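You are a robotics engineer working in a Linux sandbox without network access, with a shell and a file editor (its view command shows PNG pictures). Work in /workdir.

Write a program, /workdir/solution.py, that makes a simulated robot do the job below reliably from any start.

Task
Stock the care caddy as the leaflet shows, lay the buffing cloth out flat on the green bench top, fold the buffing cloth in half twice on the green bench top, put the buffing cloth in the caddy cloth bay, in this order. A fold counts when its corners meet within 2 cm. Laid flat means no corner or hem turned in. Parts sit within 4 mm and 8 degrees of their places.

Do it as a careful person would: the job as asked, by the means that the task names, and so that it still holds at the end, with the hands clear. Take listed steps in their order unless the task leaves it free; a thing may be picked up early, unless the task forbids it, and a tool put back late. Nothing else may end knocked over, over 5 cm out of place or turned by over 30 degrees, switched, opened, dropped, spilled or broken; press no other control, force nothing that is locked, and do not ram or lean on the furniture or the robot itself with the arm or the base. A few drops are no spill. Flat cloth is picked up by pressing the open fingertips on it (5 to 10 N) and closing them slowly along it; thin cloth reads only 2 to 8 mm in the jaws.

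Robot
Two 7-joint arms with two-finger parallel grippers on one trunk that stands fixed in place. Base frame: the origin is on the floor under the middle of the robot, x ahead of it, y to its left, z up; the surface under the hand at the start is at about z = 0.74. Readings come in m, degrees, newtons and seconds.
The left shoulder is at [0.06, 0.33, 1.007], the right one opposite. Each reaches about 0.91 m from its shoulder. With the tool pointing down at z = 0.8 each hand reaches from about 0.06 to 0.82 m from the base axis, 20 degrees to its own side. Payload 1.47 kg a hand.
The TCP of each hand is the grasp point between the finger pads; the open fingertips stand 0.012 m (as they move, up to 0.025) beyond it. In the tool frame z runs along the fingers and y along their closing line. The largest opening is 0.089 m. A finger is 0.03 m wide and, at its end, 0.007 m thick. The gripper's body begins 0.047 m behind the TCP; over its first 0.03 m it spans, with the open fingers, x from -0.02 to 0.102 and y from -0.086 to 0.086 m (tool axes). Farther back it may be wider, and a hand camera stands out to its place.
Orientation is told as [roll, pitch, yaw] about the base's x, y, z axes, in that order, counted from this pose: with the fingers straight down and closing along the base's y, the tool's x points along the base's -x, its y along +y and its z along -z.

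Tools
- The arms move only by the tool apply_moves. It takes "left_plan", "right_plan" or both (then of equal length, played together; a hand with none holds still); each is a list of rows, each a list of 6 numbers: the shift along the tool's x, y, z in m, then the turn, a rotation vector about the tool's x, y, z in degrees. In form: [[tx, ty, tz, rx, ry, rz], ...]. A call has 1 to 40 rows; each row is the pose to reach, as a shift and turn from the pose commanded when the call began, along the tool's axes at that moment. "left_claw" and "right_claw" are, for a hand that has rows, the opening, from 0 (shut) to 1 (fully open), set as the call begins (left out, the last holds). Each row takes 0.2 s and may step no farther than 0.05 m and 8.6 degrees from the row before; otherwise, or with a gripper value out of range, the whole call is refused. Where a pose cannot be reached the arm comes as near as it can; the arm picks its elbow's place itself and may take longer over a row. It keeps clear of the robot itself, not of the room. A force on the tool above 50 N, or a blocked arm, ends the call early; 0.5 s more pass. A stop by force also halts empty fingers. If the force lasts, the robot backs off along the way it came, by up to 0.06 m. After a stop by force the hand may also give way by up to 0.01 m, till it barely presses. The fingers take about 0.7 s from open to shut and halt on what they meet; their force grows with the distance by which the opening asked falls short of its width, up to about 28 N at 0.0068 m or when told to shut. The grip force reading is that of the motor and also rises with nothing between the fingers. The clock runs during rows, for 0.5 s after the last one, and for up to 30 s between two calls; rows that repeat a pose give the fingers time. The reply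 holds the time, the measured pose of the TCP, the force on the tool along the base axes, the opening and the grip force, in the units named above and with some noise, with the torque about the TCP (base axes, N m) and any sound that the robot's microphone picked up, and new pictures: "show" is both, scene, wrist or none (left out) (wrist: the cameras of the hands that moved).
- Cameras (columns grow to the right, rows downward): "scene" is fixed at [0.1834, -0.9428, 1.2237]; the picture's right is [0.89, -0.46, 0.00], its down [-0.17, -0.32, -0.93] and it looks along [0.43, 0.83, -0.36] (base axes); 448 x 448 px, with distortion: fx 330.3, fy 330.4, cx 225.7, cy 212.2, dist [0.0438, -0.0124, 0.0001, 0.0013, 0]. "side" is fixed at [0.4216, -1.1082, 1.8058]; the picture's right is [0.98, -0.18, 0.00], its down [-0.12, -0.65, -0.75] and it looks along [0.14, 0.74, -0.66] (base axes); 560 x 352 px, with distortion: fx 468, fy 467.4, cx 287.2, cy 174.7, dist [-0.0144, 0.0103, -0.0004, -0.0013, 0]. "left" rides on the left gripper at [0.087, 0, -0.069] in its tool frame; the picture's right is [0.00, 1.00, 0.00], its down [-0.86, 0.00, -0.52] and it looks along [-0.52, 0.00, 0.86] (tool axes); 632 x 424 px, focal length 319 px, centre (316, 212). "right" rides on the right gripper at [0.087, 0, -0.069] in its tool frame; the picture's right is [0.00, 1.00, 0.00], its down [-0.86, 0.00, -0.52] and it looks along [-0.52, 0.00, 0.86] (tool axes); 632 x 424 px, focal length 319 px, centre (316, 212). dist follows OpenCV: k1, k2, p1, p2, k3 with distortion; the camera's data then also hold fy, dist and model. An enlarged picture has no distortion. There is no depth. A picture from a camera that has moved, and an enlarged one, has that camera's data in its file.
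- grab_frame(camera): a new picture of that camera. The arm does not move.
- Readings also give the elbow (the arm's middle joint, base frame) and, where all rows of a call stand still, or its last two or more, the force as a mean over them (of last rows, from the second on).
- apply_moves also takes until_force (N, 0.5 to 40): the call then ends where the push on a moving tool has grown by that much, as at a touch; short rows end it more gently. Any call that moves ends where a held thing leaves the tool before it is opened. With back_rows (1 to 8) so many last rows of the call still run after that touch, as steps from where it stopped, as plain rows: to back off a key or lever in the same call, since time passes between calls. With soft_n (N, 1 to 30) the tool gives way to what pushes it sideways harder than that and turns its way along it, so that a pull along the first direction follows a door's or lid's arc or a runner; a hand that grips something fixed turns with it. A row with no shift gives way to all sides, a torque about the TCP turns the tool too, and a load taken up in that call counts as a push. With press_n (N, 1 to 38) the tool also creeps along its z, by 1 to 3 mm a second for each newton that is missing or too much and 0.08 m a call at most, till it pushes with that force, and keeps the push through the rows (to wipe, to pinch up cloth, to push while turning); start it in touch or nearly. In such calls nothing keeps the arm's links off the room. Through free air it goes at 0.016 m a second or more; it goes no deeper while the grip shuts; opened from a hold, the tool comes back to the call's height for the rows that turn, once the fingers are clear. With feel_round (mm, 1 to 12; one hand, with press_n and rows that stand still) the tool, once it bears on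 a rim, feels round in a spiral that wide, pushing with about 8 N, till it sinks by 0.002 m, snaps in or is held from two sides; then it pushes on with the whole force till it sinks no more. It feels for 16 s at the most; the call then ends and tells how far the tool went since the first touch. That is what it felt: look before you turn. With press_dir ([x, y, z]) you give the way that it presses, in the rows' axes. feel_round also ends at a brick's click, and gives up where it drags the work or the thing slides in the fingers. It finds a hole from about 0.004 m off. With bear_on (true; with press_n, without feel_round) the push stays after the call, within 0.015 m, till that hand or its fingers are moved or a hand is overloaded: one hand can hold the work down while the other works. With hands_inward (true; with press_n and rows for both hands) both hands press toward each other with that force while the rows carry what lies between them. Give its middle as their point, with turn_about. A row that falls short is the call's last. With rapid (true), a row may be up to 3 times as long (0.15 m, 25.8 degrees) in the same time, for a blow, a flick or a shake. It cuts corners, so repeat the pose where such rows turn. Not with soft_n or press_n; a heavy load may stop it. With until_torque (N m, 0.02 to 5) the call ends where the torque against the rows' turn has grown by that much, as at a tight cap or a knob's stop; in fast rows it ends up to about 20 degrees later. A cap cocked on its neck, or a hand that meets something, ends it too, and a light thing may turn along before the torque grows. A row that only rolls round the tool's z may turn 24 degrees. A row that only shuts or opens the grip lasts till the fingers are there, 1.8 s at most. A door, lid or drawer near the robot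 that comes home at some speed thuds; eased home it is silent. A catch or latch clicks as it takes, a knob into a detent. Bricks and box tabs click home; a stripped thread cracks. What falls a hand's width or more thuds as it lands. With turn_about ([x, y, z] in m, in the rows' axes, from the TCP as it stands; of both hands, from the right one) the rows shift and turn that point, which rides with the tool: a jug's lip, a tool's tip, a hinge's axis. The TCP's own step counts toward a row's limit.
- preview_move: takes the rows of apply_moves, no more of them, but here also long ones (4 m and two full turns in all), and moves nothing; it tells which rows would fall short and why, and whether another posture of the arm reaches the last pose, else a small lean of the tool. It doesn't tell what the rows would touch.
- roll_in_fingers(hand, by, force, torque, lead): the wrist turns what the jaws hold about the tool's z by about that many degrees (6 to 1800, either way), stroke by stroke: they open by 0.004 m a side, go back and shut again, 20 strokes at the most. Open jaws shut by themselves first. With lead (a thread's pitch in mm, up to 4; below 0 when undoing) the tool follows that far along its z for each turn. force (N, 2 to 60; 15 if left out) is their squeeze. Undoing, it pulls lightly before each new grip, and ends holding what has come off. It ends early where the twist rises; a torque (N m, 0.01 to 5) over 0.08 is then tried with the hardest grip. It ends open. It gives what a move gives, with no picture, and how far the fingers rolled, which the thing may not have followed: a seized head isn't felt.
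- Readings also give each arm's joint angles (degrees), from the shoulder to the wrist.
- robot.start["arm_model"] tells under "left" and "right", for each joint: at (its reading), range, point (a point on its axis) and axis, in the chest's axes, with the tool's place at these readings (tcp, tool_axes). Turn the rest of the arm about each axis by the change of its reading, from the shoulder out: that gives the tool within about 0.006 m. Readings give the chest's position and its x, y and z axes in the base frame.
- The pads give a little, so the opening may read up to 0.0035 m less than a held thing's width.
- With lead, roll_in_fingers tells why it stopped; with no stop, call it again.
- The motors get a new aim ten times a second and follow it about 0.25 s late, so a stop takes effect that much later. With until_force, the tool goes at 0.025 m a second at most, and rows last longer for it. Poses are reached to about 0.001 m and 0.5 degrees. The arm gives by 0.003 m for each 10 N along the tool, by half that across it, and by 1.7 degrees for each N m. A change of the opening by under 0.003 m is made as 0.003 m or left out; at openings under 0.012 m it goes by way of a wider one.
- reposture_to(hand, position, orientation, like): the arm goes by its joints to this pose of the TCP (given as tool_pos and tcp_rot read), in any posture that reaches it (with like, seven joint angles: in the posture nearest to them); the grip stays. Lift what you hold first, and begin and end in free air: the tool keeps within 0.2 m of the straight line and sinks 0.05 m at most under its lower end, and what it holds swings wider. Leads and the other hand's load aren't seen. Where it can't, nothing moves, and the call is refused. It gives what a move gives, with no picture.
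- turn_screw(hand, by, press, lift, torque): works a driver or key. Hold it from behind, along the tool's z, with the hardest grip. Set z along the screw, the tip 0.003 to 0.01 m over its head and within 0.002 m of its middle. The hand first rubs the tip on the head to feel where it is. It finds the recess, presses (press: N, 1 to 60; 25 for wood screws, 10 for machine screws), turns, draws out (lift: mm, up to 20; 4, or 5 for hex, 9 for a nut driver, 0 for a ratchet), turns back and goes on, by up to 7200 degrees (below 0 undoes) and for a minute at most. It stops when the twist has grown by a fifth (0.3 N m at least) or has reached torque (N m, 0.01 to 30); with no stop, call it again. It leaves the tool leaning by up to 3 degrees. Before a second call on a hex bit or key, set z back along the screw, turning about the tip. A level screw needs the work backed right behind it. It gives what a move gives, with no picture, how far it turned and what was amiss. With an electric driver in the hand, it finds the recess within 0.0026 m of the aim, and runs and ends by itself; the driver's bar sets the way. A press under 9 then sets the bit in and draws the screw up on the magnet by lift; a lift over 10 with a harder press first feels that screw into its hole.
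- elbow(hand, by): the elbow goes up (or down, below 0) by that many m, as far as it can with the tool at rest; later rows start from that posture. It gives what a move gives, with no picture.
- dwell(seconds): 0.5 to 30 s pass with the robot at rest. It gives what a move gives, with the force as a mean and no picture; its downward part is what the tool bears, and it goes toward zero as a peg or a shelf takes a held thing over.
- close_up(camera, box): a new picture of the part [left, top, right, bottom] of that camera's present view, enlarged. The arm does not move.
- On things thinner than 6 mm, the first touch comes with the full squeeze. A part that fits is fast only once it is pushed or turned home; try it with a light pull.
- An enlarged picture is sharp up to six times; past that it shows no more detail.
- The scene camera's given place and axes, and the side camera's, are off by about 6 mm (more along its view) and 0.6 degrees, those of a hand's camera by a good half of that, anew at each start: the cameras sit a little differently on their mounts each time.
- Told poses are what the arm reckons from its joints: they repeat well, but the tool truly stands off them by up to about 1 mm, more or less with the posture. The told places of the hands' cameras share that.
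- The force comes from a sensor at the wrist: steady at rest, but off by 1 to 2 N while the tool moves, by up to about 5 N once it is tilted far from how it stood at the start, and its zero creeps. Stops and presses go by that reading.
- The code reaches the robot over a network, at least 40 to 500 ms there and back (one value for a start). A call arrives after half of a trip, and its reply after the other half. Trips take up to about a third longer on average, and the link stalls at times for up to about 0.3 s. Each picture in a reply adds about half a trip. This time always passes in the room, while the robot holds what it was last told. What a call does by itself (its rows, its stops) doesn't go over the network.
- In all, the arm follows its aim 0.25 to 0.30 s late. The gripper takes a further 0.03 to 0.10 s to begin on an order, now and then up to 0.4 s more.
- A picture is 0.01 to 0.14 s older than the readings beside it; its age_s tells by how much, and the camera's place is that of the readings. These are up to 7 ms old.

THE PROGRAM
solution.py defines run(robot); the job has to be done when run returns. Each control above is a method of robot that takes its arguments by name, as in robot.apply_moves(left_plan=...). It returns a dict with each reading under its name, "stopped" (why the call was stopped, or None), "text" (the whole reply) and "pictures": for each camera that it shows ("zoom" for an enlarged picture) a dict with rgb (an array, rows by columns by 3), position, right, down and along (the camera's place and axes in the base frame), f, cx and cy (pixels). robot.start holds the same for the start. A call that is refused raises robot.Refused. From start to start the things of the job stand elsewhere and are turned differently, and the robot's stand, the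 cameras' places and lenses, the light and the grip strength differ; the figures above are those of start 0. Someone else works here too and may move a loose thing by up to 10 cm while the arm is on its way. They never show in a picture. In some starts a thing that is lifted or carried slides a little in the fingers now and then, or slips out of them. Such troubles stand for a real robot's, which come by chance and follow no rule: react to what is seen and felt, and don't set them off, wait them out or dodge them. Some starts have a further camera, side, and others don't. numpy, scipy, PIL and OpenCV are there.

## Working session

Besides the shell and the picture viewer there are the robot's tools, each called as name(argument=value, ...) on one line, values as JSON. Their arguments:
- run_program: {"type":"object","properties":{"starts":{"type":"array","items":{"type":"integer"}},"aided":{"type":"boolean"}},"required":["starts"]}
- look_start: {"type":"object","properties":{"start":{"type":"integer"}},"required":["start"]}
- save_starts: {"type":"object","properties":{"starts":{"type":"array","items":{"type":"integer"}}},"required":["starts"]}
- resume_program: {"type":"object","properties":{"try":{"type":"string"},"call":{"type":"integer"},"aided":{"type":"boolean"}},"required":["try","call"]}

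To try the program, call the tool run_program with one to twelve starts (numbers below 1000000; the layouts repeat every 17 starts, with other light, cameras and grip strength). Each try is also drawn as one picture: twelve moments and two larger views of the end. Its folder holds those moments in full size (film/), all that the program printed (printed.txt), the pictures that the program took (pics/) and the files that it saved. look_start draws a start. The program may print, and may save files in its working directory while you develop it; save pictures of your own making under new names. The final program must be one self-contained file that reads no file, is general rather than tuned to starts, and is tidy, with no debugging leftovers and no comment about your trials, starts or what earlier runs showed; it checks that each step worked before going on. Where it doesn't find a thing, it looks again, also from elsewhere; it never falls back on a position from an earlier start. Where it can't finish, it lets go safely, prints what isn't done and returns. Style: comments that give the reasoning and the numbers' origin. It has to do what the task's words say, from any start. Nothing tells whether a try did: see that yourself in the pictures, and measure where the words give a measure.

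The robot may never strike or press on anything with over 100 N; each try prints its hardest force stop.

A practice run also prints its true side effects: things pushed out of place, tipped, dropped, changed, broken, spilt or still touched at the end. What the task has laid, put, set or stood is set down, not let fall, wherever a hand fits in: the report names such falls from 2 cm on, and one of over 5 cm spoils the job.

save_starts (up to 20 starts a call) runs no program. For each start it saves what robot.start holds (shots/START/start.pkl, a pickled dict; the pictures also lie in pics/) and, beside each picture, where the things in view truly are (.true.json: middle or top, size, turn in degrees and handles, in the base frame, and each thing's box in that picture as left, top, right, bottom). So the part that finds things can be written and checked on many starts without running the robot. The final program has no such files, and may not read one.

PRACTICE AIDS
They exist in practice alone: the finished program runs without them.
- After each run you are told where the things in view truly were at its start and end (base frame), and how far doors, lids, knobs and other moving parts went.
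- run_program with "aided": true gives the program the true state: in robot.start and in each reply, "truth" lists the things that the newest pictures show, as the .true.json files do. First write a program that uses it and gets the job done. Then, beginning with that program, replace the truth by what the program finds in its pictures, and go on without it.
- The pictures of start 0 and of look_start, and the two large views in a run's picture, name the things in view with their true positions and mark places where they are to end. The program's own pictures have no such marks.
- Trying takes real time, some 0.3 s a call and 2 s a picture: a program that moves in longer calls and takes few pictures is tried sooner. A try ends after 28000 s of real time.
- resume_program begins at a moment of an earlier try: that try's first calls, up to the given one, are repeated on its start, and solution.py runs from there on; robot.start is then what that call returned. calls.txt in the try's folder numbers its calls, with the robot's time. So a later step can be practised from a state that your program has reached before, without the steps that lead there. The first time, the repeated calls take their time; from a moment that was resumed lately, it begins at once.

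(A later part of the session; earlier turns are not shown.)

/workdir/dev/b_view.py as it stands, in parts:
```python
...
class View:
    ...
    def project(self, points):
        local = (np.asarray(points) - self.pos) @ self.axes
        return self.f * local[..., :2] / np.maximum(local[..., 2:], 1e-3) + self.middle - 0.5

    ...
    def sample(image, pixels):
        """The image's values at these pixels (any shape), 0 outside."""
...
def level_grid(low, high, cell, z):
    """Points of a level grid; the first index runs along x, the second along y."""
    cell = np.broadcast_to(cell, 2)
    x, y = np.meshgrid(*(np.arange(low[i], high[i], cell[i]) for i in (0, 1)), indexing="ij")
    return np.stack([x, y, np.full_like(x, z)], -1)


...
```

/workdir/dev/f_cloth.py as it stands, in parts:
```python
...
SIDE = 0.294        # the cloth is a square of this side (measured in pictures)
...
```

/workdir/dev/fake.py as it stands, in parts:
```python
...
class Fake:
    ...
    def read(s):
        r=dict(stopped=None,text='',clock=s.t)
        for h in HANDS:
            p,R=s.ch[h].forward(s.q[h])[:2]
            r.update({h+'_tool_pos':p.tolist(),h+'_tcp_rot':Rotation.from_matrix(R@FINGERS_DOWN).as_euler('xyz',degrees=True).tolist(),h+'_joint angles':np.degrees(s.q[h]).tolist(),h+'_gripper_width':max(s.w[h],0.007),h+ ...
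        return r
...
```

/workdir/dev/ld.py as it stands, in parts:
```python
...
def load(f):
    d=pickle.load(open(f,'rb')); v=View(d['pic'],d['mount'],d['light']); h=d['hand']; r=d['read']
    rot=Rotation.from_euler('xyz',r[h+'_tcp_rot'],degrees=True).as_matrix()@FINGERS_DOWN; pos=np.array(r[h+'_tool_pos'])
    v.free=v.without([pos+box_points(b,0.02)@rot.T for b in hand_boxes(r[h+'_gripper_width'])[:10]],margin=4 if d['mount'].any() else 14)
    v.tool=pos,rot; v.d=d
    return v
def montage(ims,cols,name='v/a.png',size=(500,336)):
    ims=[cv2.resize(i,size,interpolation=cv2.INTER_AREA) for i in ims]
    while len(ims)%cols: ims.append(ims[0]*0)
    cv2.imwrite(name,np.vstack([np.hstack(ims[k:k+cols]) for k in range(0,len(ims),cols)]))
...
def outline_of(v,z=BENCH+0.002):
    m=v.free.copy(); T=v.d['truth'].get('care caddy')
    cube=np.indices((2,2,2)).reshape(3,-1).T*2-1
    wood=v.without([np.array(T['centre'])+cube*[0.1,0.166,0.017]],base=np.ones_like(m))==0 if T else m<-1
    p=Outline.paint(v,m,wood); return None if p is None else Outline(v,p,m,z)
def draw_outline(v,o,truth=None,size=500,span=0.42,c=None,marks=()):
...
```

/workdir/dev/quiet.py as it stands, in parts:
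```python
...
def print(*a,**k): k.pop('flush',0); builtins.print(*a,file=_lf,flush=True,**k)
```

View /workdir/v/a.png

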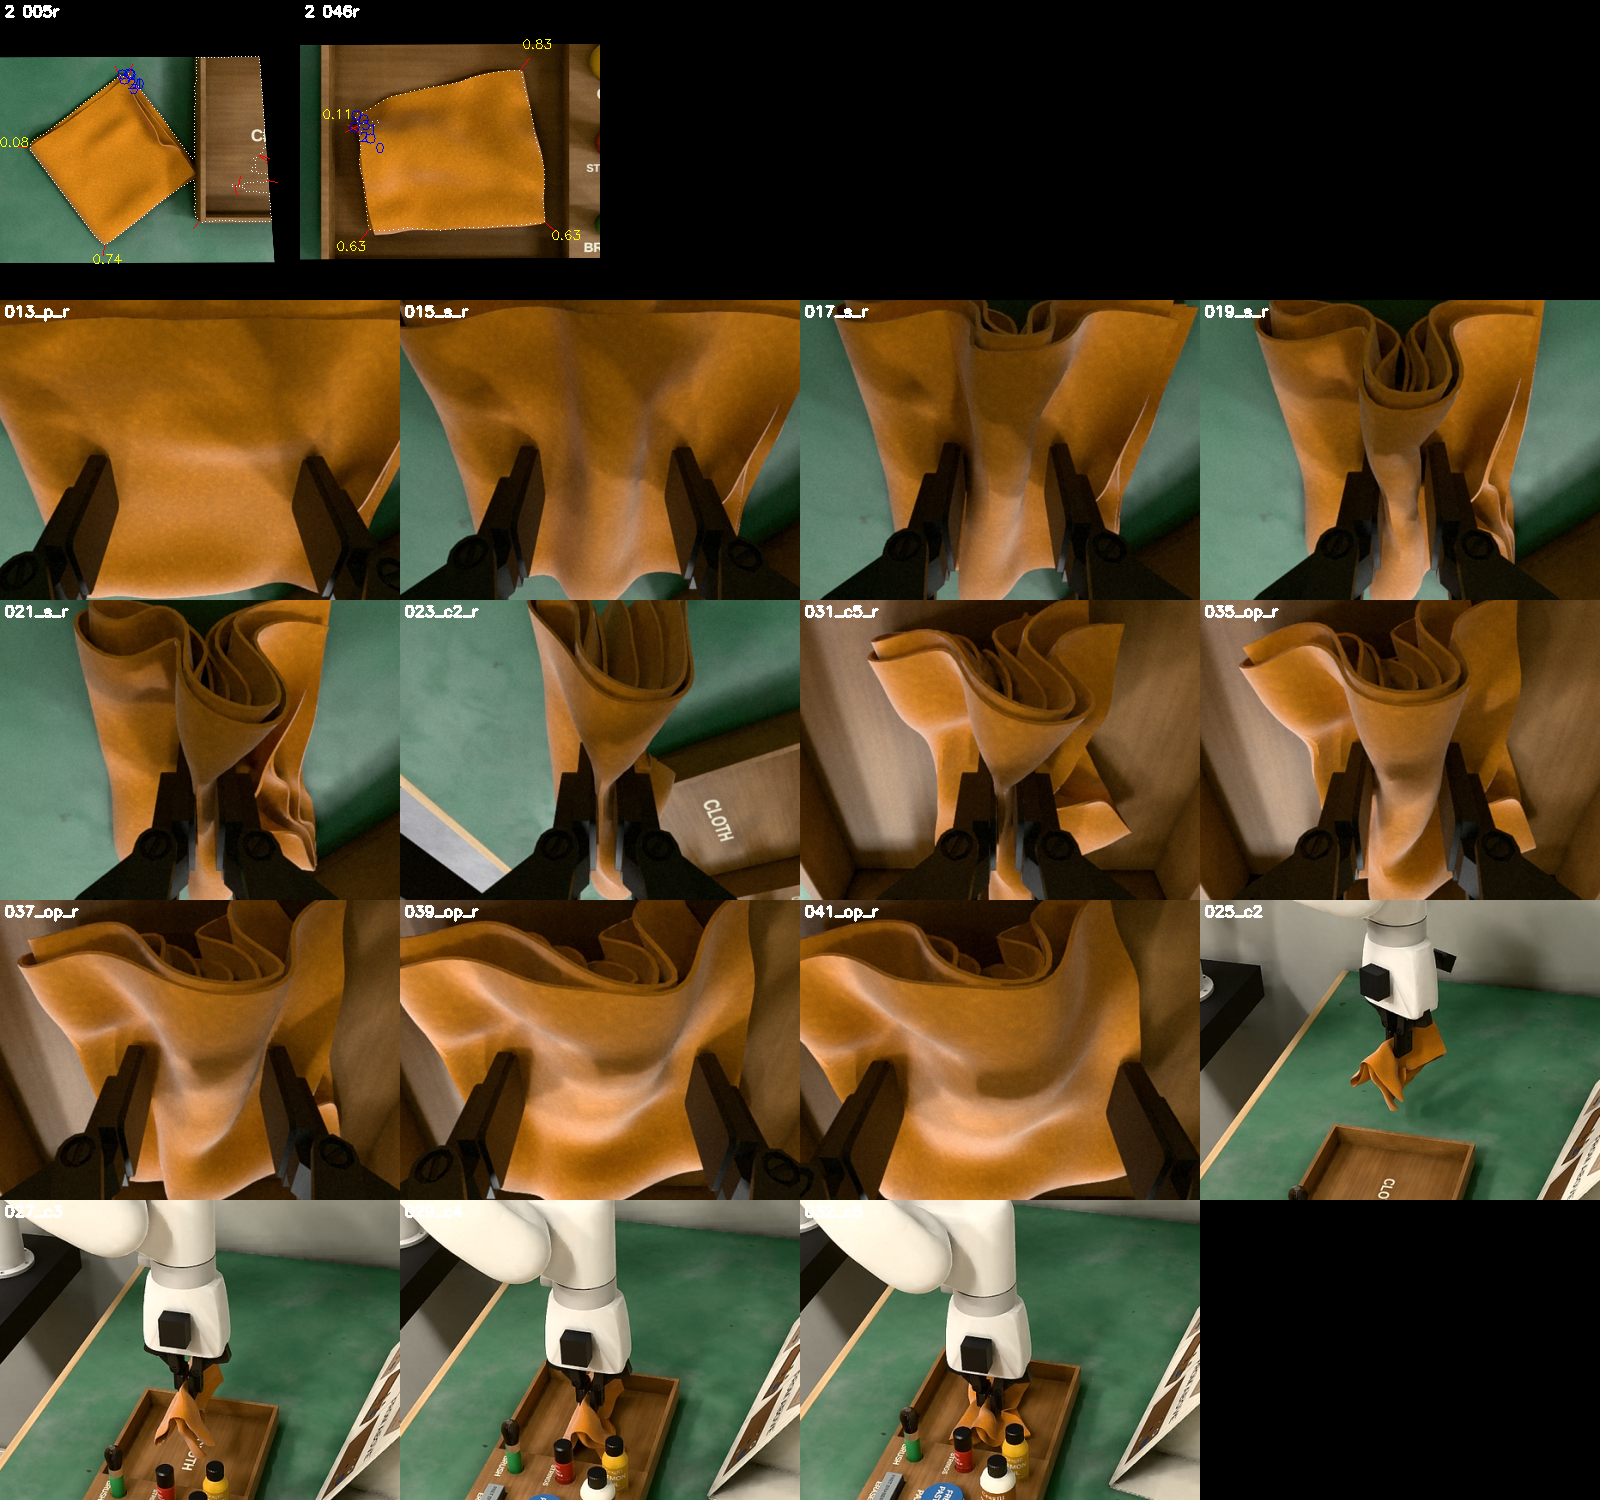

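```bash
cd /workdir && cat dev/story.py && ls runs | grep 036 | tr '\n' ' ' && for s in 0 1 2 3 4 5; do echo "== $s"; grep -E "LOOK|chose|trail|With the|DONE|rt " runs/036_start$s/log.txt | cut -c1-110; done
```

```text
# story.py RUN_startS [from [to]]: top views and side snapshots in order
exec(open('/workdir/dev/ld.py').read())
import os
ims=[]; N=int(os.environ.get('N',330))
for spec in sys.argv[1:]:
    run,*r=spec.split(':'); lo=int(r[0]) if r and r[0] else 0; hi=int(r[1]) if len(r)>1 else 9999
    run=run.replace('/','_start')
    fs=sorted(glob.glob(f'runs/{run}/p*r.pkl')+([] if os.environ.get('TOP') else glob.glob(f'runs/{run}/x*.pkl')),key=lambda f:int(os.path.basename(f)[1:4]))
    for f in fs:
        b=os.path.basename(f); n=int(b[1:4])
        if not lo<=n<=hi: continue
        if b[0]=='x':
            im=pickle.load(open(f,'rb'))['pic']['rgb'][:,:,::-1]; h,w=im.shape[:2]; im=np.ascontiguousarray(im[:,max(w-h,0)//2:max(w-h,0)//2+h])
        else:
            d=pickle.load(open(f,'rb'))
            if d['who'] not in ('look','enlarged') or d['pic']['f']<345: continue
            v=load(f); o=outline_of(v)
            if o is None: continue
            im=draw_outline(v,o,d['truth'].get('buffing cloth',{}).get('own_corners'),size=N,span=max(0.25,np.ptp(o.points,axis=0).max()+0.07))
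        im=cv2.resize(im,(N,N),interpolation=cv2.INTER_AREA); cv2.putText(im,run.split('start')[1]+' '+b[1:-4],(4,16),0,0.5,(255,255,255),2); ims.append(im)
montage(ims,min(1980//N,len(ims)),size=(N,N)); print(len(ims))
036_start0 036_start1 036_start10 036_start12 036_start13 036_start15 036_start2 036_start3 036_start4 036_start5 036_start6 036_start7 == 0
#109 t=208 LOOK folds=None open=0.26 whole=True sides [224, 135, 189, 117] stray 27 mid [538, 220] truth [[486
#109 t=208 chose [524, 342, 742] [503, 109, 742] [316, 438, 64] [0, 1, 250, 0]
#133 t=261 LOOK folds=None open=0.21 whole=True sides [78, 304, 153, 154] stray 43 mid [592, 121] truth [[566,
#133 t=261 chose [530, 241, 742] [559, -2, 742] [790, 81, 53] [0, 1, 250, 0]
#152 t=310 LOOK folds=None open=0.24 whole=True sides [341, 96, 188, 135] stray 37 mid [588, 102] truth [[549,
#152 t=310 chose [559, 253, 742] [542, -17, 742] [100, 7, 4] [0, 1, 250, 0]
#170 t=353 LOOK folds=None open=0.29 whole=True sides [86, 250, 529, 256] stray 144 mid [566, 91] truth [[524,
#171 t=358 trail [571, 218, 740]
#186 t=395 LOOK folds=None open=0.47 whole=True sides [295, 153, 293, 170] stray 48 mid [470, 131] truth [[387
#186 t=395 chose [565, 209, 742] [464, -35, 742] [98, 42, 24] [0, 1, 250, 0]
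#206 t=442 LOOK folds=None open=0.60 whole=True sides [274, 233, 300, 133] stray 21 mid [523, 167] truth [[390
#206 t=442 chose [481, 338, 742] [390, 76, 742] [904, 882, 872] [0, -1, 270, 1]
#227 t=494 LOOK folds=0 open=0.97 whole=True sides [294, 292, 285, 288] stray 8 mid [464, 151] truth [[314, 9,
#245 t=539 LOOK folds=1 open=0.48 whole=True sides [148, 289, 137, 296] stray 8 mid [440, 135] truth [[504, -1
#264 t=585 LOOK folds=None open=0.47 whole=True sides [145, 273, 144, 297] stray 26 mid [437, 138] truth [[506
#264 t=585 chose [345, 268, 744] [365, -8, 744] [952, 760, 753] [0, -1, 270, 1]
#286 t=643 LOOK folds=None open=0.50 whole=True sides [120, 298, 173, 296] stray 9 mid [416, 158] truth [[514,
#286 t=643 chose [455, 326, 742] [515, 36, 742] [434, 980, 430] [0, 1, 270, 1]
#312 t=706 LOOK folds=None open=0.55 whole=True sides [208, 136, 266, 359] stray 41 mid [567, 158] truth [[655
#312 t=706 chose [539, 318, 742] [655, 17, 742] [800, 757, 0] [0, 1, 250, 0]
#331 t=758 LOOK folds=None open=0.39 whole=True sides [556, 847, 239, 401] stray 600 mid [554, 176] truth [[58
#332 t=763 trail [596, 45, 740]
#348 t=807 LOOK folds=None open=0.33 whole=True sides [242, 194, 137, 171] stray 39 mid [438, 160] truth [[421
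#348 t=807 chose [447, 286, 742] [511, 51, 742] [0, 955, 0] [0, 1, 250, 0]
#369 t=860 LOOK folds=None open=0.73 whole=True sides [288, 272, 266, 189] stray 19 mid [500, 151] truth [[620
#369 t=860 chose [428, 314, 742] [355, 42, 742] [558, 926, 496] [0, -1, 270, 1]
#391 t=913 LOOK folds=None open=0.91 whole=True sides [246, 301, 293, 291] stray 7 mid [477, 160] truth [[608,
#391 t=913 chose [611, 314, 742] [615, 20, 742] [481, 503, 418] [0, 1, 270, 1]
#419 t=980 LOOK folds=None open=0.98 whole=True sides [295, 285, 295, 292] stray 17 mid [528, 154] truth [[681
#419 t=980 chose [683, 300, 742] [663, 8, 742] [854, 456, 455] [0, 1, 250, 0]
#438 t=1036 LOOK folds=None open=0.95 whole=True sides [294, 278, 293, 285] stray 17 mid [496, 158] truth [[64
#438 t=1036 chose [643, 309, 742] [630, 20, 742] [965, 0, 0] [0, 1, 250, 0]
#457 t=1084 LOOK folds=None open=0.90 whole=True sides [255, 295, 275, 296] stray 17 mid [495, 149] truth [[61
#457 t=1084 chose [364, 264, 742] [368, -3, 742] [0, 920, 0] [0, 1, 250, 0]
    Cloth(b).stow(); print('DONE')
rt 1692 1129.2 []
== 1
#107 t=202 LOOK folds=None open=0.22 whole=True sides [200, 112, 228, 82] stray 41 mid [578, 204] truth [[522,
#107 t=202 chose [667, 295, 742] [501, 125, 742] [0, 500, 0] [0, 1, 250, 0]
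#126 t=248 LOOK folds=None open=0.27 whole=True sides [95, 332, 173, 237] stray 71 mid [688, 137] truth [[706,
#126 t=248 chose [711, 281, 742] [709, -16, 742] [0, 9, 0] [0, 1, 250, 0]
#145 t=296 LOOK folds=None open=0.25 whole=True sides [127, 290, 169, 258] stray 49 mid [676, 118] truth [[687
#145 t=296 chose [703, 268, 742] [697, -9, 742] [0, 4, 0] [0, 1, 250, 0]
#167 t=350 LOOK folds=None open=0.25 whole=True sides [323, 117, 254, 55] stray 27 mid [681, 106] truth [[689,
#168 t=355 trail [685, 230, 740]
#187 t=405 LOOK folds=None open=0.42 whole=True sides [275, 157, 110, 412] stray 84 mid [551, 142] truth [[456
#187 t=405 chose [559, 298, 742] [647, 28, 742] [0, 13, 0] [0, 1, 250, 0]
   ! 202 right hand out of reach, approached as far as the arm can: row 3 (row 3: the arm is stretched; short 
#215 t=473 LOOK folds=None open=0.61 whole=True sides [333, 323, 261, 199] stray 67 mid [627, 180] truth [[477
#215 t=473 chose [475, 182, 742] [687, 2, 742] [111, 2, 1] [0, 1, 250, 0]
#237 t=526 LOOK folds=None open=0.82 whole=True sides [253, 290, 232, 295] stray 7 mid [584, 137] truth [[667,
#237 t=526 chose [460, 276, 742] [471, -15, 742] [933, 963, 887] [0, -1, 270, 1]
#261 t=584 LOOK folds=None open=0.95 whole=True sides [275, 293, 290, 295] stray 15 mid [553, 172] truth [[679
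#261 t=584 chose [409, 307, 742] [415, 15, 742] [618, 917, 615] [0, 1, 250, 0]
#281 t=635 LOOK folds=None open=0.82 whole=True sides [292, 256, 300, 226] stray 10 mid [584, 169] truth [[482
#281 t=635 chose [710, 310, 742] [709, 9, 742] [2, 754, 2] [0, 1, 250, 0]
#301 t=689 LOOK folds=None open=0.67 whole=True sides [286, 204, 306, 194] stray 15 mid [616, 175] truth [[537
#301 t=689 chose [535, 332, 742] [502, 61, 742] [24, 0, 0] [0, 1, 250, 0]
#323 t=750 LOOK folds=None open=0.85 whole=True sides [247, 294, 250, 297] stray 5 mid [583, 154] truth [[668,
#323 t=750 chose [706, 305, 742] [702, 6, 742] [941, 840, 788] [0, 1, 270, 1]
   ! 338 right hand out of reach, approached as far as the arm can: row 1 (row 1: the arm is stretched; short 
   ! 339 right hand out of reach, approached as far as the arm can: row 1 (row 1: the arm is stretched; short 
   ! 340 right hand out of reach, approached as far as the arm can: row 3 (row 3: the arm is stretched; short 
#348 t=810 LOOK folds=None open=0.75 whole=True sides [195, 296, 239, 299] stray 19 mid [619, 153] truth [[726
#348 t=810 chose [516, 301, 742] [508, 4, 742] [472, 951, 463] [0, -1, 270, 1]
#370 t=862 LOOK folds=0 open=0.99 whole=True sides [300, 295, 292, 286] stray 5 mid [560, 154] truth [[709, 29
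#388 t=907 LOOK folds=1 open=0.50 whole=True sides [149, 293, 145, 302] stray 7 mid [530, 135] truth [[601, 28
#405 t=947 LOOK folds=None open=0.26 whole=True sides [108, 150, 249, 145] stray 28 mid [517, 93] truth [[541,
#405 t=947 chose [595, 176, 748] [518, -31, 748] [57, 824, 8] [0, 1, 250, 0]
#425 t=998 LOOK folds=None open=0.36 whole=True sides [233, 215, 155, 129] stray 25 mid [646, 124] truth [[659
#425 t=998 chose [705, 239, 742] [699, -23, 742] [0, 5, 0] [0, 1, 250, 0]
#447 t=1046 LOOK folds=None open=0.30 whole=True sides [78, 174, 319, 174] stray 34 mid [651, 115] truth [[695
#447 t=1046 chose [706, 258, 742] [686, -32, 742] [0, 19, 0] [45, 1, 250, 0]
#474 t=1108 LOOK folds=None open=0.43 whole=False sides [207, 241, 204, 138] stray 21 mid [657, 116] truth [[7
#475 t=1113 trail [673, 6, 740]
    Cloth(b).stow(); print('DONE')
rt 1692 1150.0 []
== 2
#134 t=195 LOOK folds=None open=0.24 whole=True sides [126, 79, 274, 177] stray 23 mid [514, 235] truth [[478,
#134 t=195 chose [570, 364, 742] [461, 144, 742] [3, 319, 0] [0, 1, 250, 0]
#157 t=240 LOOK folds=None open=0.63 whole=True sides [298, 239, 272, 158] stray 18 mid [585, 148] truth [[438
#157 t=240 chose [567, 325, 742] [437, 65, 742] [925, 931, 911] [0, -1, 270, 1]
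#178 t=279 LOOK folds=0 open=0.99 whole=True sides [292, 295, 294, 291] stray 6 mid [516, 158] truth [[374, 10
#196 t=316 LOOK folds=1 open=0.49 whole=True sides [146, 291, 143, 296] stray 9 mid [484, 136] truth [[549, -1
#215 t=358 LOOK folds=None open=0.22 whole=True sides [141, 140, 134, 139] stray 12 mid [470, 122] truth [[530
#215 t=358 chose [428, 196, 748] [535, 55, 748] [0, 265, 0] [0, 1, 250, 0]
#236 t=407 LOOK folds=None open=0.29 whole=True sides [132, 262, 128, 179] stray 40 mid [588, 139] truth [[628
#236 t=407 chose [476, 186, 742] [630, -6, 742] [924, 0, 0] [0, 1, 250, 0]
#257 t=448 LOOK folds=None open=0.25 whole=True sides [99, 385, 241, 124] stray 70 mid [637, 111] truth [[585,
#257 t=448 chose [583, 235, 742] [582, -9, 742] [41, 216, 27] [0, 1, 250, 0]
#278 t=492 LOOK folds=None open=0.21 whole=True sides [393, 133, 98, 200] stray 63 mid [638, 95] truth [[589, 
#279 t=496 trail [622, 11, 740]
#294 t=527 LOOK folds=None open=0.21 whole=True sides [133, 204, 138, 97] stray 48 mid [527, 228] truth [[437,
#294 t=527 chose [538, 323, 742] [536, 113, 742] [212, 4, 0] [0, 1, 250, 0]
#315 t=570 LOOK folds=None open=0.28 whole=True sides [129, 306, 234, 71] stray 33 mid [612, 143] truth [[544,
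#315 t=570 chose [510, 201, 742] [643, -17, 742] [968, 0, 0] [45, 1, 250, 0]
#339 t=616 LOOK folds=None open=0.51 whole=True sides [127, 177, 357, 278] stray 49 mid [573, 130] truth [[667
#339 t=616 chose [671, 258, 742] [648, -20, 742] [0, 0, 0] [0, 1, 250, 0]
#359 t=660 LOOK folds=None open=0.43 whole=True sides [227, 121, 173, 371] stray 24 mid [584, 164] truth [[652
#359 t=660 chose [654, 309, 742] [644, 3, 742] [0, 271, 0] [0, 1, 250, 0]
#378 t=703 LOOK folds=None open=0.32 whole=True sides [161, 189, 445, 148] stray 73 mid [618, 178] truth [[669
#379 t=706 trail [635, 42, 740]
#394 t=739 LOOK folds=None open=0.32 whole=True sides [309, 139, 169, 144] stray 44 mid [479, 154] truth [[460
#394 t=739 chose [474, 283, 742] [486, 30, 742] [0, 160, 0] [0, 1, 250, 0]
#415 t=785 LOOK folds=None open=0.34 whole=True sides [253, 102, 288, 165] stray 68 mid [597, 149] truth [[627
#415 t=785 chose [585, 271, 742] [566, 10, 742] [10, 585, 1] [0, 1, 250, 0]
#433 t=826 LOOK folds=None open=0.31 whole=True sides [144, 244, 69, 317] stray 21 mid [601, 143] truth [[594,
#433 t=826 chose [525, 204, 742] [597, -19, 742] [264, 0, 0] [0, 1, 250, 0]
#453 t=871 LOOK folds=None open=0.37 whole=True sides [269, 163, 312, 73] stray 26 mid [630, 167] truth [[540,
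#453 t=871 chose [665, 332, 742] [539, 59, 742] [0, 924, 0] [0, 1, 250, 0]
#471 t=906 LOOK folds=None open=0.70 whole=True sides [267, 255, 312, 170] stray 14 mid [560, 175] truth [[620
#471 t=906 chose [659, 326, 742] [660, 18, 742] [140, 670, 127] [0, 1, 270, 1]
    Cloth(b).stow(); print('DONE')
rt 1564 958.6 []
== 3
#131 t=262 LOOK folds=None open=0.22 whole=True sides [166, 140, 194, 83] stray 17 mid [576, 200] truth [[511,
#131 t=262 chose [631, 292, 742] [516, 140, 742] [110, 0, 0] [0, 1, 250, 0]
#152 t=318 LOOK folds=None open=0.23 whole=True sides [34, 211, 150, 320] stray 31 mid [575, 107] truth [[546,
#152 t=318 chose [544, 257, 742] [595, -25, 742] [160, 0, 0] [90, 1, 250, 0]
#173 t=367 LOOK folds=None open=0.40 whole=True sides [86, 209, 390, 235] stray 46 mid [536, 151] truth [[418,
#173 t=367 chose [621, 314, 742] [418, 133, 742] [0, 960, 0] [0, 1, 250, 0]
#193 t=415 LOOK folds=None open=0.79 whole=True sides [283, 237, 293, 240] stray 19 mid [486, 156] truth [[554
#193 t=415 chose [378, 285, 742] [358, 20, 742] [224, 875, 219] [0, -1, 270, 1]
#215 t=467 LOOK folds=None open=0.97 whole=True sides [292, 286, 296, 287] stray 18 mid [459, 157] truth [[598
#215 t=467 chose [605, 299, 742] [600, 13, 742] [976, 813, 803] [0, 1, 270, 1]
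#240 t=522 LOOK folds=None open=0.98 whole=True sides [291, 290, 298, 287] stray 13 mid [505, 160] truth [[647
#240 t=522 chose [361, 292, 742] [359, 15, 742] [314, 913, 304] [0, -1, 270, 1]
#262 t=580 LOOK folds=None open=0.92 whole=True sides [293, 264, 298, 272] stray 5 mid [458, 153] truth [[570,
#262 t=580 chose [329, 299, 742] [322, 10, 742] [479, 823, 475] [0, 1, 250, 0]
#281 t=636 LOOK folds=None open=0.90 whole=True sides [266, 295, 263, 295] stray 6 mid [471, 155] truth [[345,
#281 t=636 chose [335, 298, 742] [344, 3, 742] [964, 958, 945] [0, -1, 270, 1]
#302 t=687 LOOK folds=None open=0.98 whole=True sides [295, 294, 298, 280] stray 11 mid [457, 153] truth [[301
#302 t=687 chose [606, 300, 742] [594, 2, 742] [928, 699, 688] [0, 1, 270, 1]
#320 t=726 LOOK folds=None open=0.94 whole=True sides [297, 280, 290, 274] stray 4 mid [468, 151] truth [[323,
#320 t=726 chose [333, 303, 742] [323, 9, 742] [691, 916, 667] [0, 1, 250, 0]
#340 t=788 LOOK folds=None open=0.85 whole=True sides [294, 241, 298, 254] stray 6 mid [476, 158] truth [[554,
#340 t=788 chose [599, 311, 742] [597, 5, 742] [927, 771, 691] [0, 1, 270, 1]
#364 t=843 LOOK folds=None open=0.84 whole=True sides [249, 297, 245, 295] stray 5 mid [546, 154] truth [[642,
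#364 t=843 chose [415, 293, 742] [436, -2, 742] [881, 949, 872] [0, -1, 270, 1]
#386 t=895 LOOK folds=None open=0.91 whole=True sides [266, 297, 263, 295] stray 4 mid [455, 160] truth [[577,
#386 t=895 chose [586, 308, 742] [591, 8, 742] [814, 93, 93] [0, 1, 250, 0]
#408 t=958 LOOK folds=None open=0.81 whole=True sides [239, 295, 232, 296] stray 7 mid [477, 158] truth [[573,
#408 t=958 chose [358, 305, 742] [363, 10, 742] [883, 868, 866] [0, -1, 270, 1]
#429 t=1007 LOOK folds=None open=0.92 whole=True sides [272, 294, 265, 298] stray 4 mid [458, 159] truth [[579
#429 t=1007 chose [320, 305, 742] [329, 13, 742] [838, 358, 355] [0, 1, 250, 0]
#448 t=1052 LOOK folds=None open=0.89 whole=True sides [296, 257, 296, 263] stray 9 mid [471, 157] truth [[354
#448 t=1052 chose [344, 304, 742] [350, 10, 742] [929, 2, 2] [0, 1, 250, 0]
#466 t=1106 LOOK folds=None open=0.86 whole=True sides [296, 249, 296, 251] stray 3 mid [477, 166] truth [[561
#466 t=1106 chose [354, 315, 742] [351, 20, 742] [795, 986, 789] [0, -1, 270, 1]
#487 t=1155 LOOK folds=None open=0.98 whole=True sides [292, 291, 281, 299] stray 6 mid [455, 162] truth [[599
#487 t=1155 chose [594, 309, 742] [599, 17, 742] [561, 567, 530] [0, 1, 270, 1]
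    Cloth(b).stow(); print('DONE')
rt 1702 1214.8 []
== 4
#123 t=209 LOOK folds=None open=0.24 whole=True sides [222, 136, 244, 101] stray 33 mid [575, 218] truth [[522
#123 t=209 chose [576, 354, 742] [596, 86, 742] [313, 788, 24] [0, 1, 250, 0]
#145 t=260 LOOK folds=None open=0.22 whole=True sides [46, 254, 113, 339] stray 27 mid [582, 128] truth [[544,
#145 t=260 chose [573, 298, 742] [543, 26, 742] [4, 864, 3] [90, 1, 250, 0]
#164 t=299 LOOK folds=None open=0.27 whole=True sides [45, 224, 163, 343] stray 36 mid [582, 101] truth [[558,
#164 t=299 chose [604, 277, 742] [522, 17, 742] [0, 735, 0] [90, 1, 250, 0]
#182 t=341 LOOK folds=None open=0.83 whole=True sides [284, 270, 232, 297] stray 23 mid [482, 129] truth [[336
#182 t=341 chose [334, 247, 742] [403, -25, 742] [964, 791, 497] [0, -1, 270, 1]
#204 t=392 LOOK folds=None open=0.97 whole=True sides [301, 281, 292, 290] stray 21 mid [449, 123] truth [[321
#204 t=392 chose [321, 285, 742] [298, 4, 742] [882, 939, 868] [0, 1, 250, 0]
#222 t=436 LOOK folds=None open=0.86 whole=True sides [257, 294, 244, 299] stray 20 mid [479, 141] truth [[575
#222 t=436 chose [348, 278, 742] [363, -16, 742] [475, 949, 466] [0, -1, 270, 1]
#245 t=490 LOOK folds=None open=0.96 whole=True sides [282, 293, 278, 296] stray 13 mid [469, 167] truth [[603
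#245 t=490 chose [602, 325, 742] [611, 30, 742] [726, 806, 700] [0, 1, 270, 1]
#270 t=547 LOOK folds=None open=0.91 whole=True sides [271, 300, 261, 294] stray 8 mid [524, 138] truth [[637,
#270 t=547 chose [379, 271, 742] [408, -24, 742] [942, 910, 905] [0, -1, 270, 1]
#292 t=598 LOOK folds=None open=0.95 whole=True sides [278, 298, 276, 296] stray 11 mid [455, 173] truth [[576
#292 t=598 chose [575, 339, 742] [610, 49, 742] [142, 743, 141] [0, 1, 270, 1]
#316 t=660 LOOK folds=None open=0.94 whole=True sides [261, 300, 281, 298] stray 11 mid [515, 152] truth [[630
#316 t=660 chose [382, 299, 742] [379, 6, 742] [545, 833, 495] [0, -1, 270, 1]
#338 t=718 LOOK folds=None open=0.91 whole=True sides [239, 298, 290, 298] stray 6 mid [474, 158] truth [[601,
#338 t=718 chose [600, 316, 742] [611, 22, 742] [190, 953, 189] [0, 1, 270, 1]
#363 t=777 LOOK folds=None open=0.89 whole=True sides [246, 297, 270, 302] stray 11 mid [515, 153] truth [[611
#363 t=777 chose [620, 311, 742] [668, 16, 742] [243, 954, 232] [0, 1, 270, 1]
#388 t=838 LOOK folds=None open=0.82 whole=True sides [298, 273, 309, 201] stray 11 mid [524, 166] truth [[581
#388 t=838 chose [416, 324, 742] [392, 35, 742] [66, 505, 63] [0, 1, 250, 0]
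#408 t=887 LOOK folds=None open=0.85 whole=True sides [293, 250, 300, 247] stray 3 mid [485, 159] truth [[369,
#408 t=887 chose [368, 307, 742] [356, 15, 742] [824, 920, 818] [0, -1, 270, 1]
#429 t=936 LOOK folds=0 open=0.99 whole=True sides [290, 297, 285, 300] stray 8 mid [475, 157] truth [[329, 30
#446 t=973 LOOK folds=None open=0.50 whole=True sides [297, 146, 301, 146] stray 12 mid [431, 136] truth [[488
#446 t=973 chose [359, 289, 744] [358, -16, 744] [847, 898, 803] [0, -1, 270, 1]
#468 t=1019 LOOK folds=None open=0.44 whole=True sides [138, 297, 120, 301] stray 11 mid [393, 158] truth [[43
#468 t=1019 chose [317, 296, 742] [339, 7, 742] [700, 13, 12] [0, 1, 250, 0]
#490 t=1064 LOOK folds=None open=0.43 whole=True sides [193, 271, 75, 307] stray 11 mid [553, 164] truth [[445
#490 t=1064 chose [444, 250, 742] [540, 1, 742] [880, 24, 18] [0, 1, 250, 0]
    Cloth(b).stow(); print('DONE')
rt 1630 1113.6 []
== 5
#121 t=176 LOOK folds=None open=0.21 whole=True sides [146, 106, 268, 142] stray 33 mid [484, 206] truth [[437
#121 t=176 chose [535, 334, 742] [416, 146, 742] [0, 920, 0] [0, 1, 250, 0]
#141 t=218 LOOK folds=None open=0.26 whole=True sides [92, 292, 104, 221] stray 23 mid [585, 155] truth [[560,
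#141 t=218 chose [516, 276, 742] [573, 16, 742] [967, 0, 0] [0, 1, 250, 0]
#162 t=258 LOOK folds=None open=0.26 whole=True sides [84, 329, 113, 229] stray 28 mid [587, 164] truth [[543,
#162 t=258 chose [540, 310, 742] [554, 19, 742] [444, 96, 51] [0, 1, 250, 0]
#180 t=294 LOOK folds=None open=0.23 whole=True sides [75, 307, 76, 263] stray 19 mid [585, 157] truth [[543, 
#181 t=298 trail [556, 265, 740]
#196 t=326 LOOK folds=None open=0.35 whole=True sides [98, 205, 199, 399] stray 49 mid [484, 181] truth [[415,
#196 t=326 chose [436, 356, 742] [437, 74, 742] [24, 0, 0] [45, 1, 250, 0]
#216 t=361 LOOK folds=None open=0.28 whole=True sides [59, 274, 133, 293] stray 18 mid [567, 157] truth [[514,
#216 t=361 chose [554, 329, 742] [495, 48, 742] [483, 0, 0] [45, 1, 250, 0]
#234 t=394 LOOK folds=None open=0.27 whole=True sides [84, 261, 117, 307] stray 23 mid [592, 169] truth [[560,
#234 t=394 chose [588, 330, 742] [657, 74, 742] [0, 0, 0] [45, 1, 250, 0]
#255 t=430 LOOK folds=None open=0.30 whole=True sides [356, 138, 174, 178] stray 58 mid [575, 157] truth [[517
#255 t=430 chose [597, 328, 742] [621, 60, 742] [0, 0, 0] [45, 1, 250, 0]
#274 t=467 LOOK folds=None open=0.30 whole=True sides [336, 127, 175, 182] stray 56 mid [577, 150] truth [[512
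#275 t=471 trail [602, 278, 740]
#289 t=498 LOOK folds=None open=0.37 whole=True sides [116, 127, 255, 358] stray 59 mid [442, 189] truth [[335
#289 t=498 chose [459, 352, 742] [534, 83, 742] [1, 0, 0] [0, 1, 250, 0]
#314 t=543 LOOK folds=None open=0.45 whole=True sides [324, 261, 196, 215] stray 53 mid [543, 212] truth [[413
#314 t=543 chose [606, 387, 742] [411, 194, 742] [0, 101, 0] [0, 1, 250, 0]
#333 t=582 LOOK folds=None open=0.45 whole=True sides [479, 275, 286, 831] stray 507 mid [522, 178] truth [[56
#333 t=582 chose [622, 316, 742] [602, 63, 742] [0, 247, 0] [0, 1, 250, 0]
#352 t=620 LOOK folds=None open=0.45 whole=True sides [139, 215, 297, 227] stray 19 mid [526, 172] truth [[581
#352 t=620 chose [582, 337, 742] [405, 77, 742] [0, 842, 0] [45, 1, 250, 0]
#371 t=656 LOOK folds=None open=0.53 whole=True sides [238, 270, 93, 328] stray 37 mid [561, 209] truth [[572,
#372 t=659 trail [461, 251, 740]
#386 t=689 LOOK folds=None open=0.27 whole=True sides [105, 235, 123, 208] stray 20 mid [496, 197] truth [[523
#386 t=689 chose [416, 327, 742] [564, 94, 742] [4, 176, 0] [0, 1, 250, 0]
#407 t=732 LOOK folds=None open=0.37 whole=True sides [364, 36, 145, 321] stray 68 mid [549, 166] truth [[521,
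#407 t=732 chose [551, 337, 742] [523, 23, 742] [38, 171, 0] [45, 1, 250, 0]
#430 t=778 LOOK folds=None open=0.49 whole=True sides [227, 92, 237, 436] stray 1000 mid [531, 240] truth [[58
#430 t=778 chose [402, 243, 742] [582, 52, 742] [267, 1, 1] [0, 1, 250, 0]
#450 t=819 LOOK folds=None open=0.65 whole=True sides [243, 217, 221, 289] stray 22 mid [503, 189] truth [[570
#450 t=819 chose [603, 315, 742] [615, 41, 742] [0, 102, 0] [0, 1, 250, 0]
    Cloth(b).stow(); print('DONE')
rt 1445 863.1 []
```

```bash
cd /workdir && TOP=1 N=247 python3 dev/story.py 036/5 036/2:230 036/6 && for s in 6 7 10 12 13 15; do echo "== $s"; grep -E "LOOK" runs/036_start$s/log.txt | sed -E 's/.*folds=(\S+) open=(\S+).*/\1:\2/' | sed 's/None://' | tr '\n' ' '; echo; done
```

```text
49
== 6
0.21 0.22 0.31 0.54 0.49 0.93 0.83 0.89 0.88 0.88 0.80 0.85 0.87 0.87 0.80 0.84 0.95 0.86 
== 7
0.24 0.38 0.88 0.91 0.93 0.91 0.94 0.91 0.93 0.88 0.85 0.76 0.91 0.83 0.88 0.83 0.92 0.86 
== 10
0.19 0.58 0.59 0.36 0.33 0.43 0.42 0.27 0.31 0.41 0.76 0.85 0.81 1.00 0.82 0.34 0.58 0.77 
== 12
0.20 0.52 0.58 0.97 0.89 1.00 0.81 0.80 0.81 0.76 0.81 0.78 0.81 0.70 0.77 0.78 0.77 0.72 
== 13
0.19 0.22 0.30 0.31 0.29 0.47 0.52 0.51 0.98 0.95 0.90 0.80 0.86 0.80 0.80 0.81 0.77 0.80 
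== 15
0.19 0.24 0.41 0.76 0.84 0.87 0.95 0:1.00 1:0.50 0.25 0.62 0.70 0.86 0.88 0.87 0.94 0.93 0.89 
```

View /workdir/v/a.png

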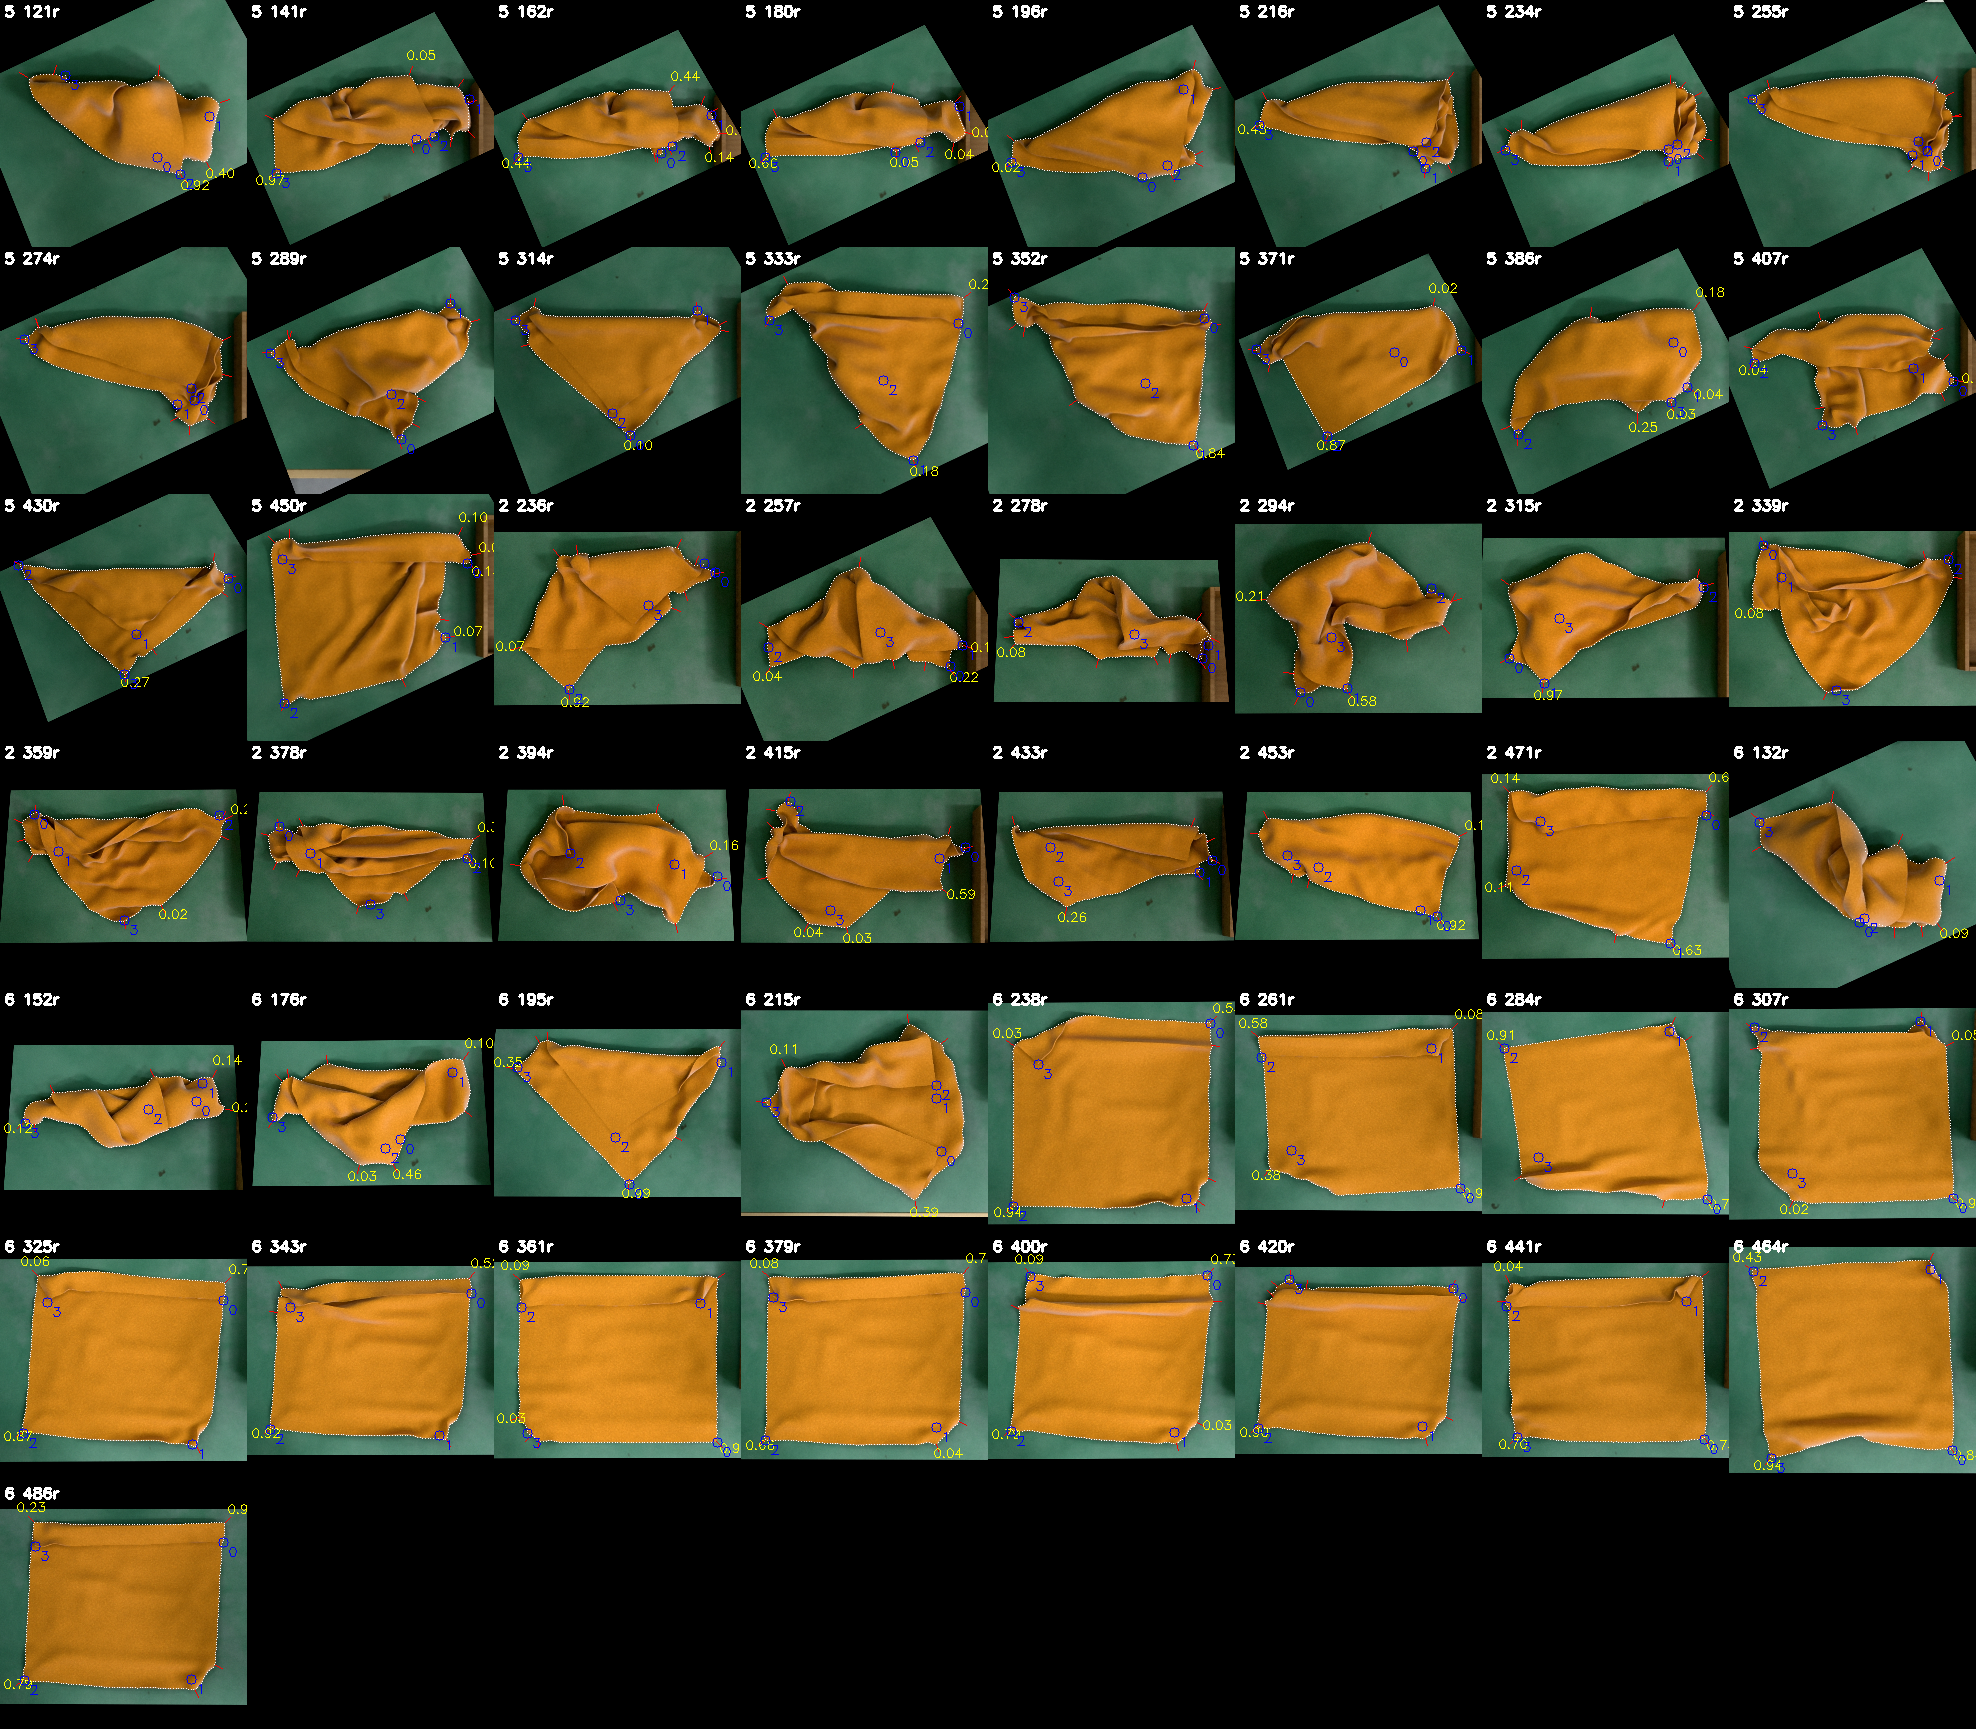

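```bash
cd /workdir && cat dev/ld.py && cat > dev/t_near.py <<'EOF'
exec(open('/workdir/dev/ld.py').read())
import os
S=[]
for f in sorted(glob.glob('runs/036_start*/p*r.pkl')):
    d=pickle.load(open(f,'rb'))
    if d['who'] not in ('look','enlarged') or d['pic']['f']<345: continue
    v=load(f); o=outline_of(v)
    if o is not None and o.area>0.7*SIDE**2: S.append((f,round(o.area/SIDE**2,2)))
pickle.dump(S,open('dev/near.pkl','wb')); print(len(S))
EOF
python3 dev/t_near.py
```

```text
import sys,pickle,glob,json,time
exec(''.join(open(f'/workdir/dev/{n}.py').read() for n in ('a_motion','b_view','c_find')))
np.set_printoptions(precision=2,suppress=True,linewidth=170)
class FakeRobot: pass
def shot(s):
    d=pickle.load(open(f'/workdir/shots/{s}/start.pkl','rb')); T={}
    for f in glob.glob(f'/workdir/shots/{s}/pics/*.true.json'):
        for t in json.load(open(f))['things']: T[t['name']]=t
    r=FakeRobot(); r.start=d; g=Rig(r)
    return g,[hand_view(g,h,d) for h in HANDS],T
def load(f):
    d=pickle.load(open(f,'rb')); v=View(d['pic'],d['mount'],d['light']); h=d['hand']; r=d['read']
    rot=Rotation.from_euler('xyz',r[h+'_tcp_rot'],degrees=True).as_matrix()@FINGERS_DOWN; pos=np.array(r[h+'_tool_pos'])
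    v.free=v.without([pos+box_points(b,0.02)@rot.T for b in hand_boxes(r[h+'_gripper_width'])[:10]],margin=4 if d['mount'].any() else 14)
    v.tool=pos,rot; v.d=d
    return v
def montage(ims,cols,name='v/a.png',size=(500,336)):
    ims=[cv2.resize(i,size,interpolation=cv2.INTER_AREA) for i in ims]
    while len(ims)%cols: ims.append(ims[0]*0)
    cv2.imwrite(name,np.vstack([np.hstack(ims[k:k+cols]) for k in range(0,len(ims),cols)]))
exec(open('/workdir/dev/f_cloth.py').read())
def outline_of(v,z=BENCH+0.002):
    m=v.free.copy(); T=v.d['truth'].get('care caddy')
    cube=np.indices((2,2,2)).reshape(3,-1).T*2-1
    wood=v.without([np.array(T['centre'])+cube*[0.1,0.166,0.017]],base=np.ones_like(m))==0 if T else m<-1
    p=Outline.paint(v,m,wood); return None if p is None else Outline(v,p,m,z)
def draw_outline(v,o,truth=None,size=500,span=0.42,c=None,marks=()):
    c=o.middle if c is None else c; k=size/span
    G=np.stack(np.meshgrid(c[0]+(size/2-np.arange(size))/k,c[1]+(size/2-np.arange(size))/k,indexing='ij'),-1); G=np.dstack([G,np.full((size,size),c[2])])
    im=np.ascontiguousarray(v.sample(v.rgb,v.project(G))[:,:,::-1]); P=lambda p:(int(round(size/2-(p[1]-c[1])*k)),int(round(size/2-(p[0]-c[0])*k)))
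    if o is not None:
        for p in o.points[::4]: cv2.circle(im,P(p),0,(255,255,255),-1)
        for t in o.tips():
            cv2.line(im,P(t.point),P(t.point-0.012*t.inward),(0,0,255),1); cv2.putText(im,'%.2f'%t.merit if t.merit>0.02 else '',P(t.point-0.022*t.inward+(0,0.012,0)),0,0.42,(0,255,255),1)
    for i,p in enumerate(truth if truth is not None else []):
        q=v.onto(v.project(np.array(p)),c[2]); cv2.circle(im,P(q),5,(255,0,0),1); cv2.putText(im,str(i),(P(q)[0]+5,P(q)[1]+14),0,0.45,(255,0,0),1)
    for p in marks: cv2.drawMarker(im,P(p),(255,0,255),cv2.MARKER_CROSS,10,2)
    return im
110
```

```bash
cd /workdir && cat > dev/t_edge.py <<'EOF'
exec(open('/workdir/dev/ld.py').read())
import os
S=pickle.load(open('dev/near.pkl','rb')); ims=[]
for f,a in S[int(sys.argv[1])::int(sys.argv[2])][:15]:
    v=load(f); o=outline_of(v); N=330; c=o.middle
    im=draw_outline(v,o,v.d['truth']['buffing cloth']['own_corners'],size=N,span=0.33); cv2.putText(im,f.split('start')[1][:-5]+' %.2f'%a,(4,16),0,0.5,(255,255,255),2)
    G=level_grid(c[:2]-0.165,c[:2]+0.165,0.0005,c[2])[::-1,::-1]; P=v.project(G)
    br=v.sample(v.log,P)[...,:2].mean(2); inner=cv2.erode(v.sample(o.pixels,P),np.ones((11,11)))
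    e=np.abs(cv2.GaussianBlur(br,(0,0),1.4)-cv2.GaussianBlur(br,(0,0),4))*inner
    ims+=[im,cv2.cvtColor(np.clip(e*255/0.03,0,255).astype(np.uint8),cv2.COLOR_GRAY2BGR)]
montage(ims,6,size=(330,330))
EOF
python3 dev/t_edge.py 0 7
```

```text
(no output)
```

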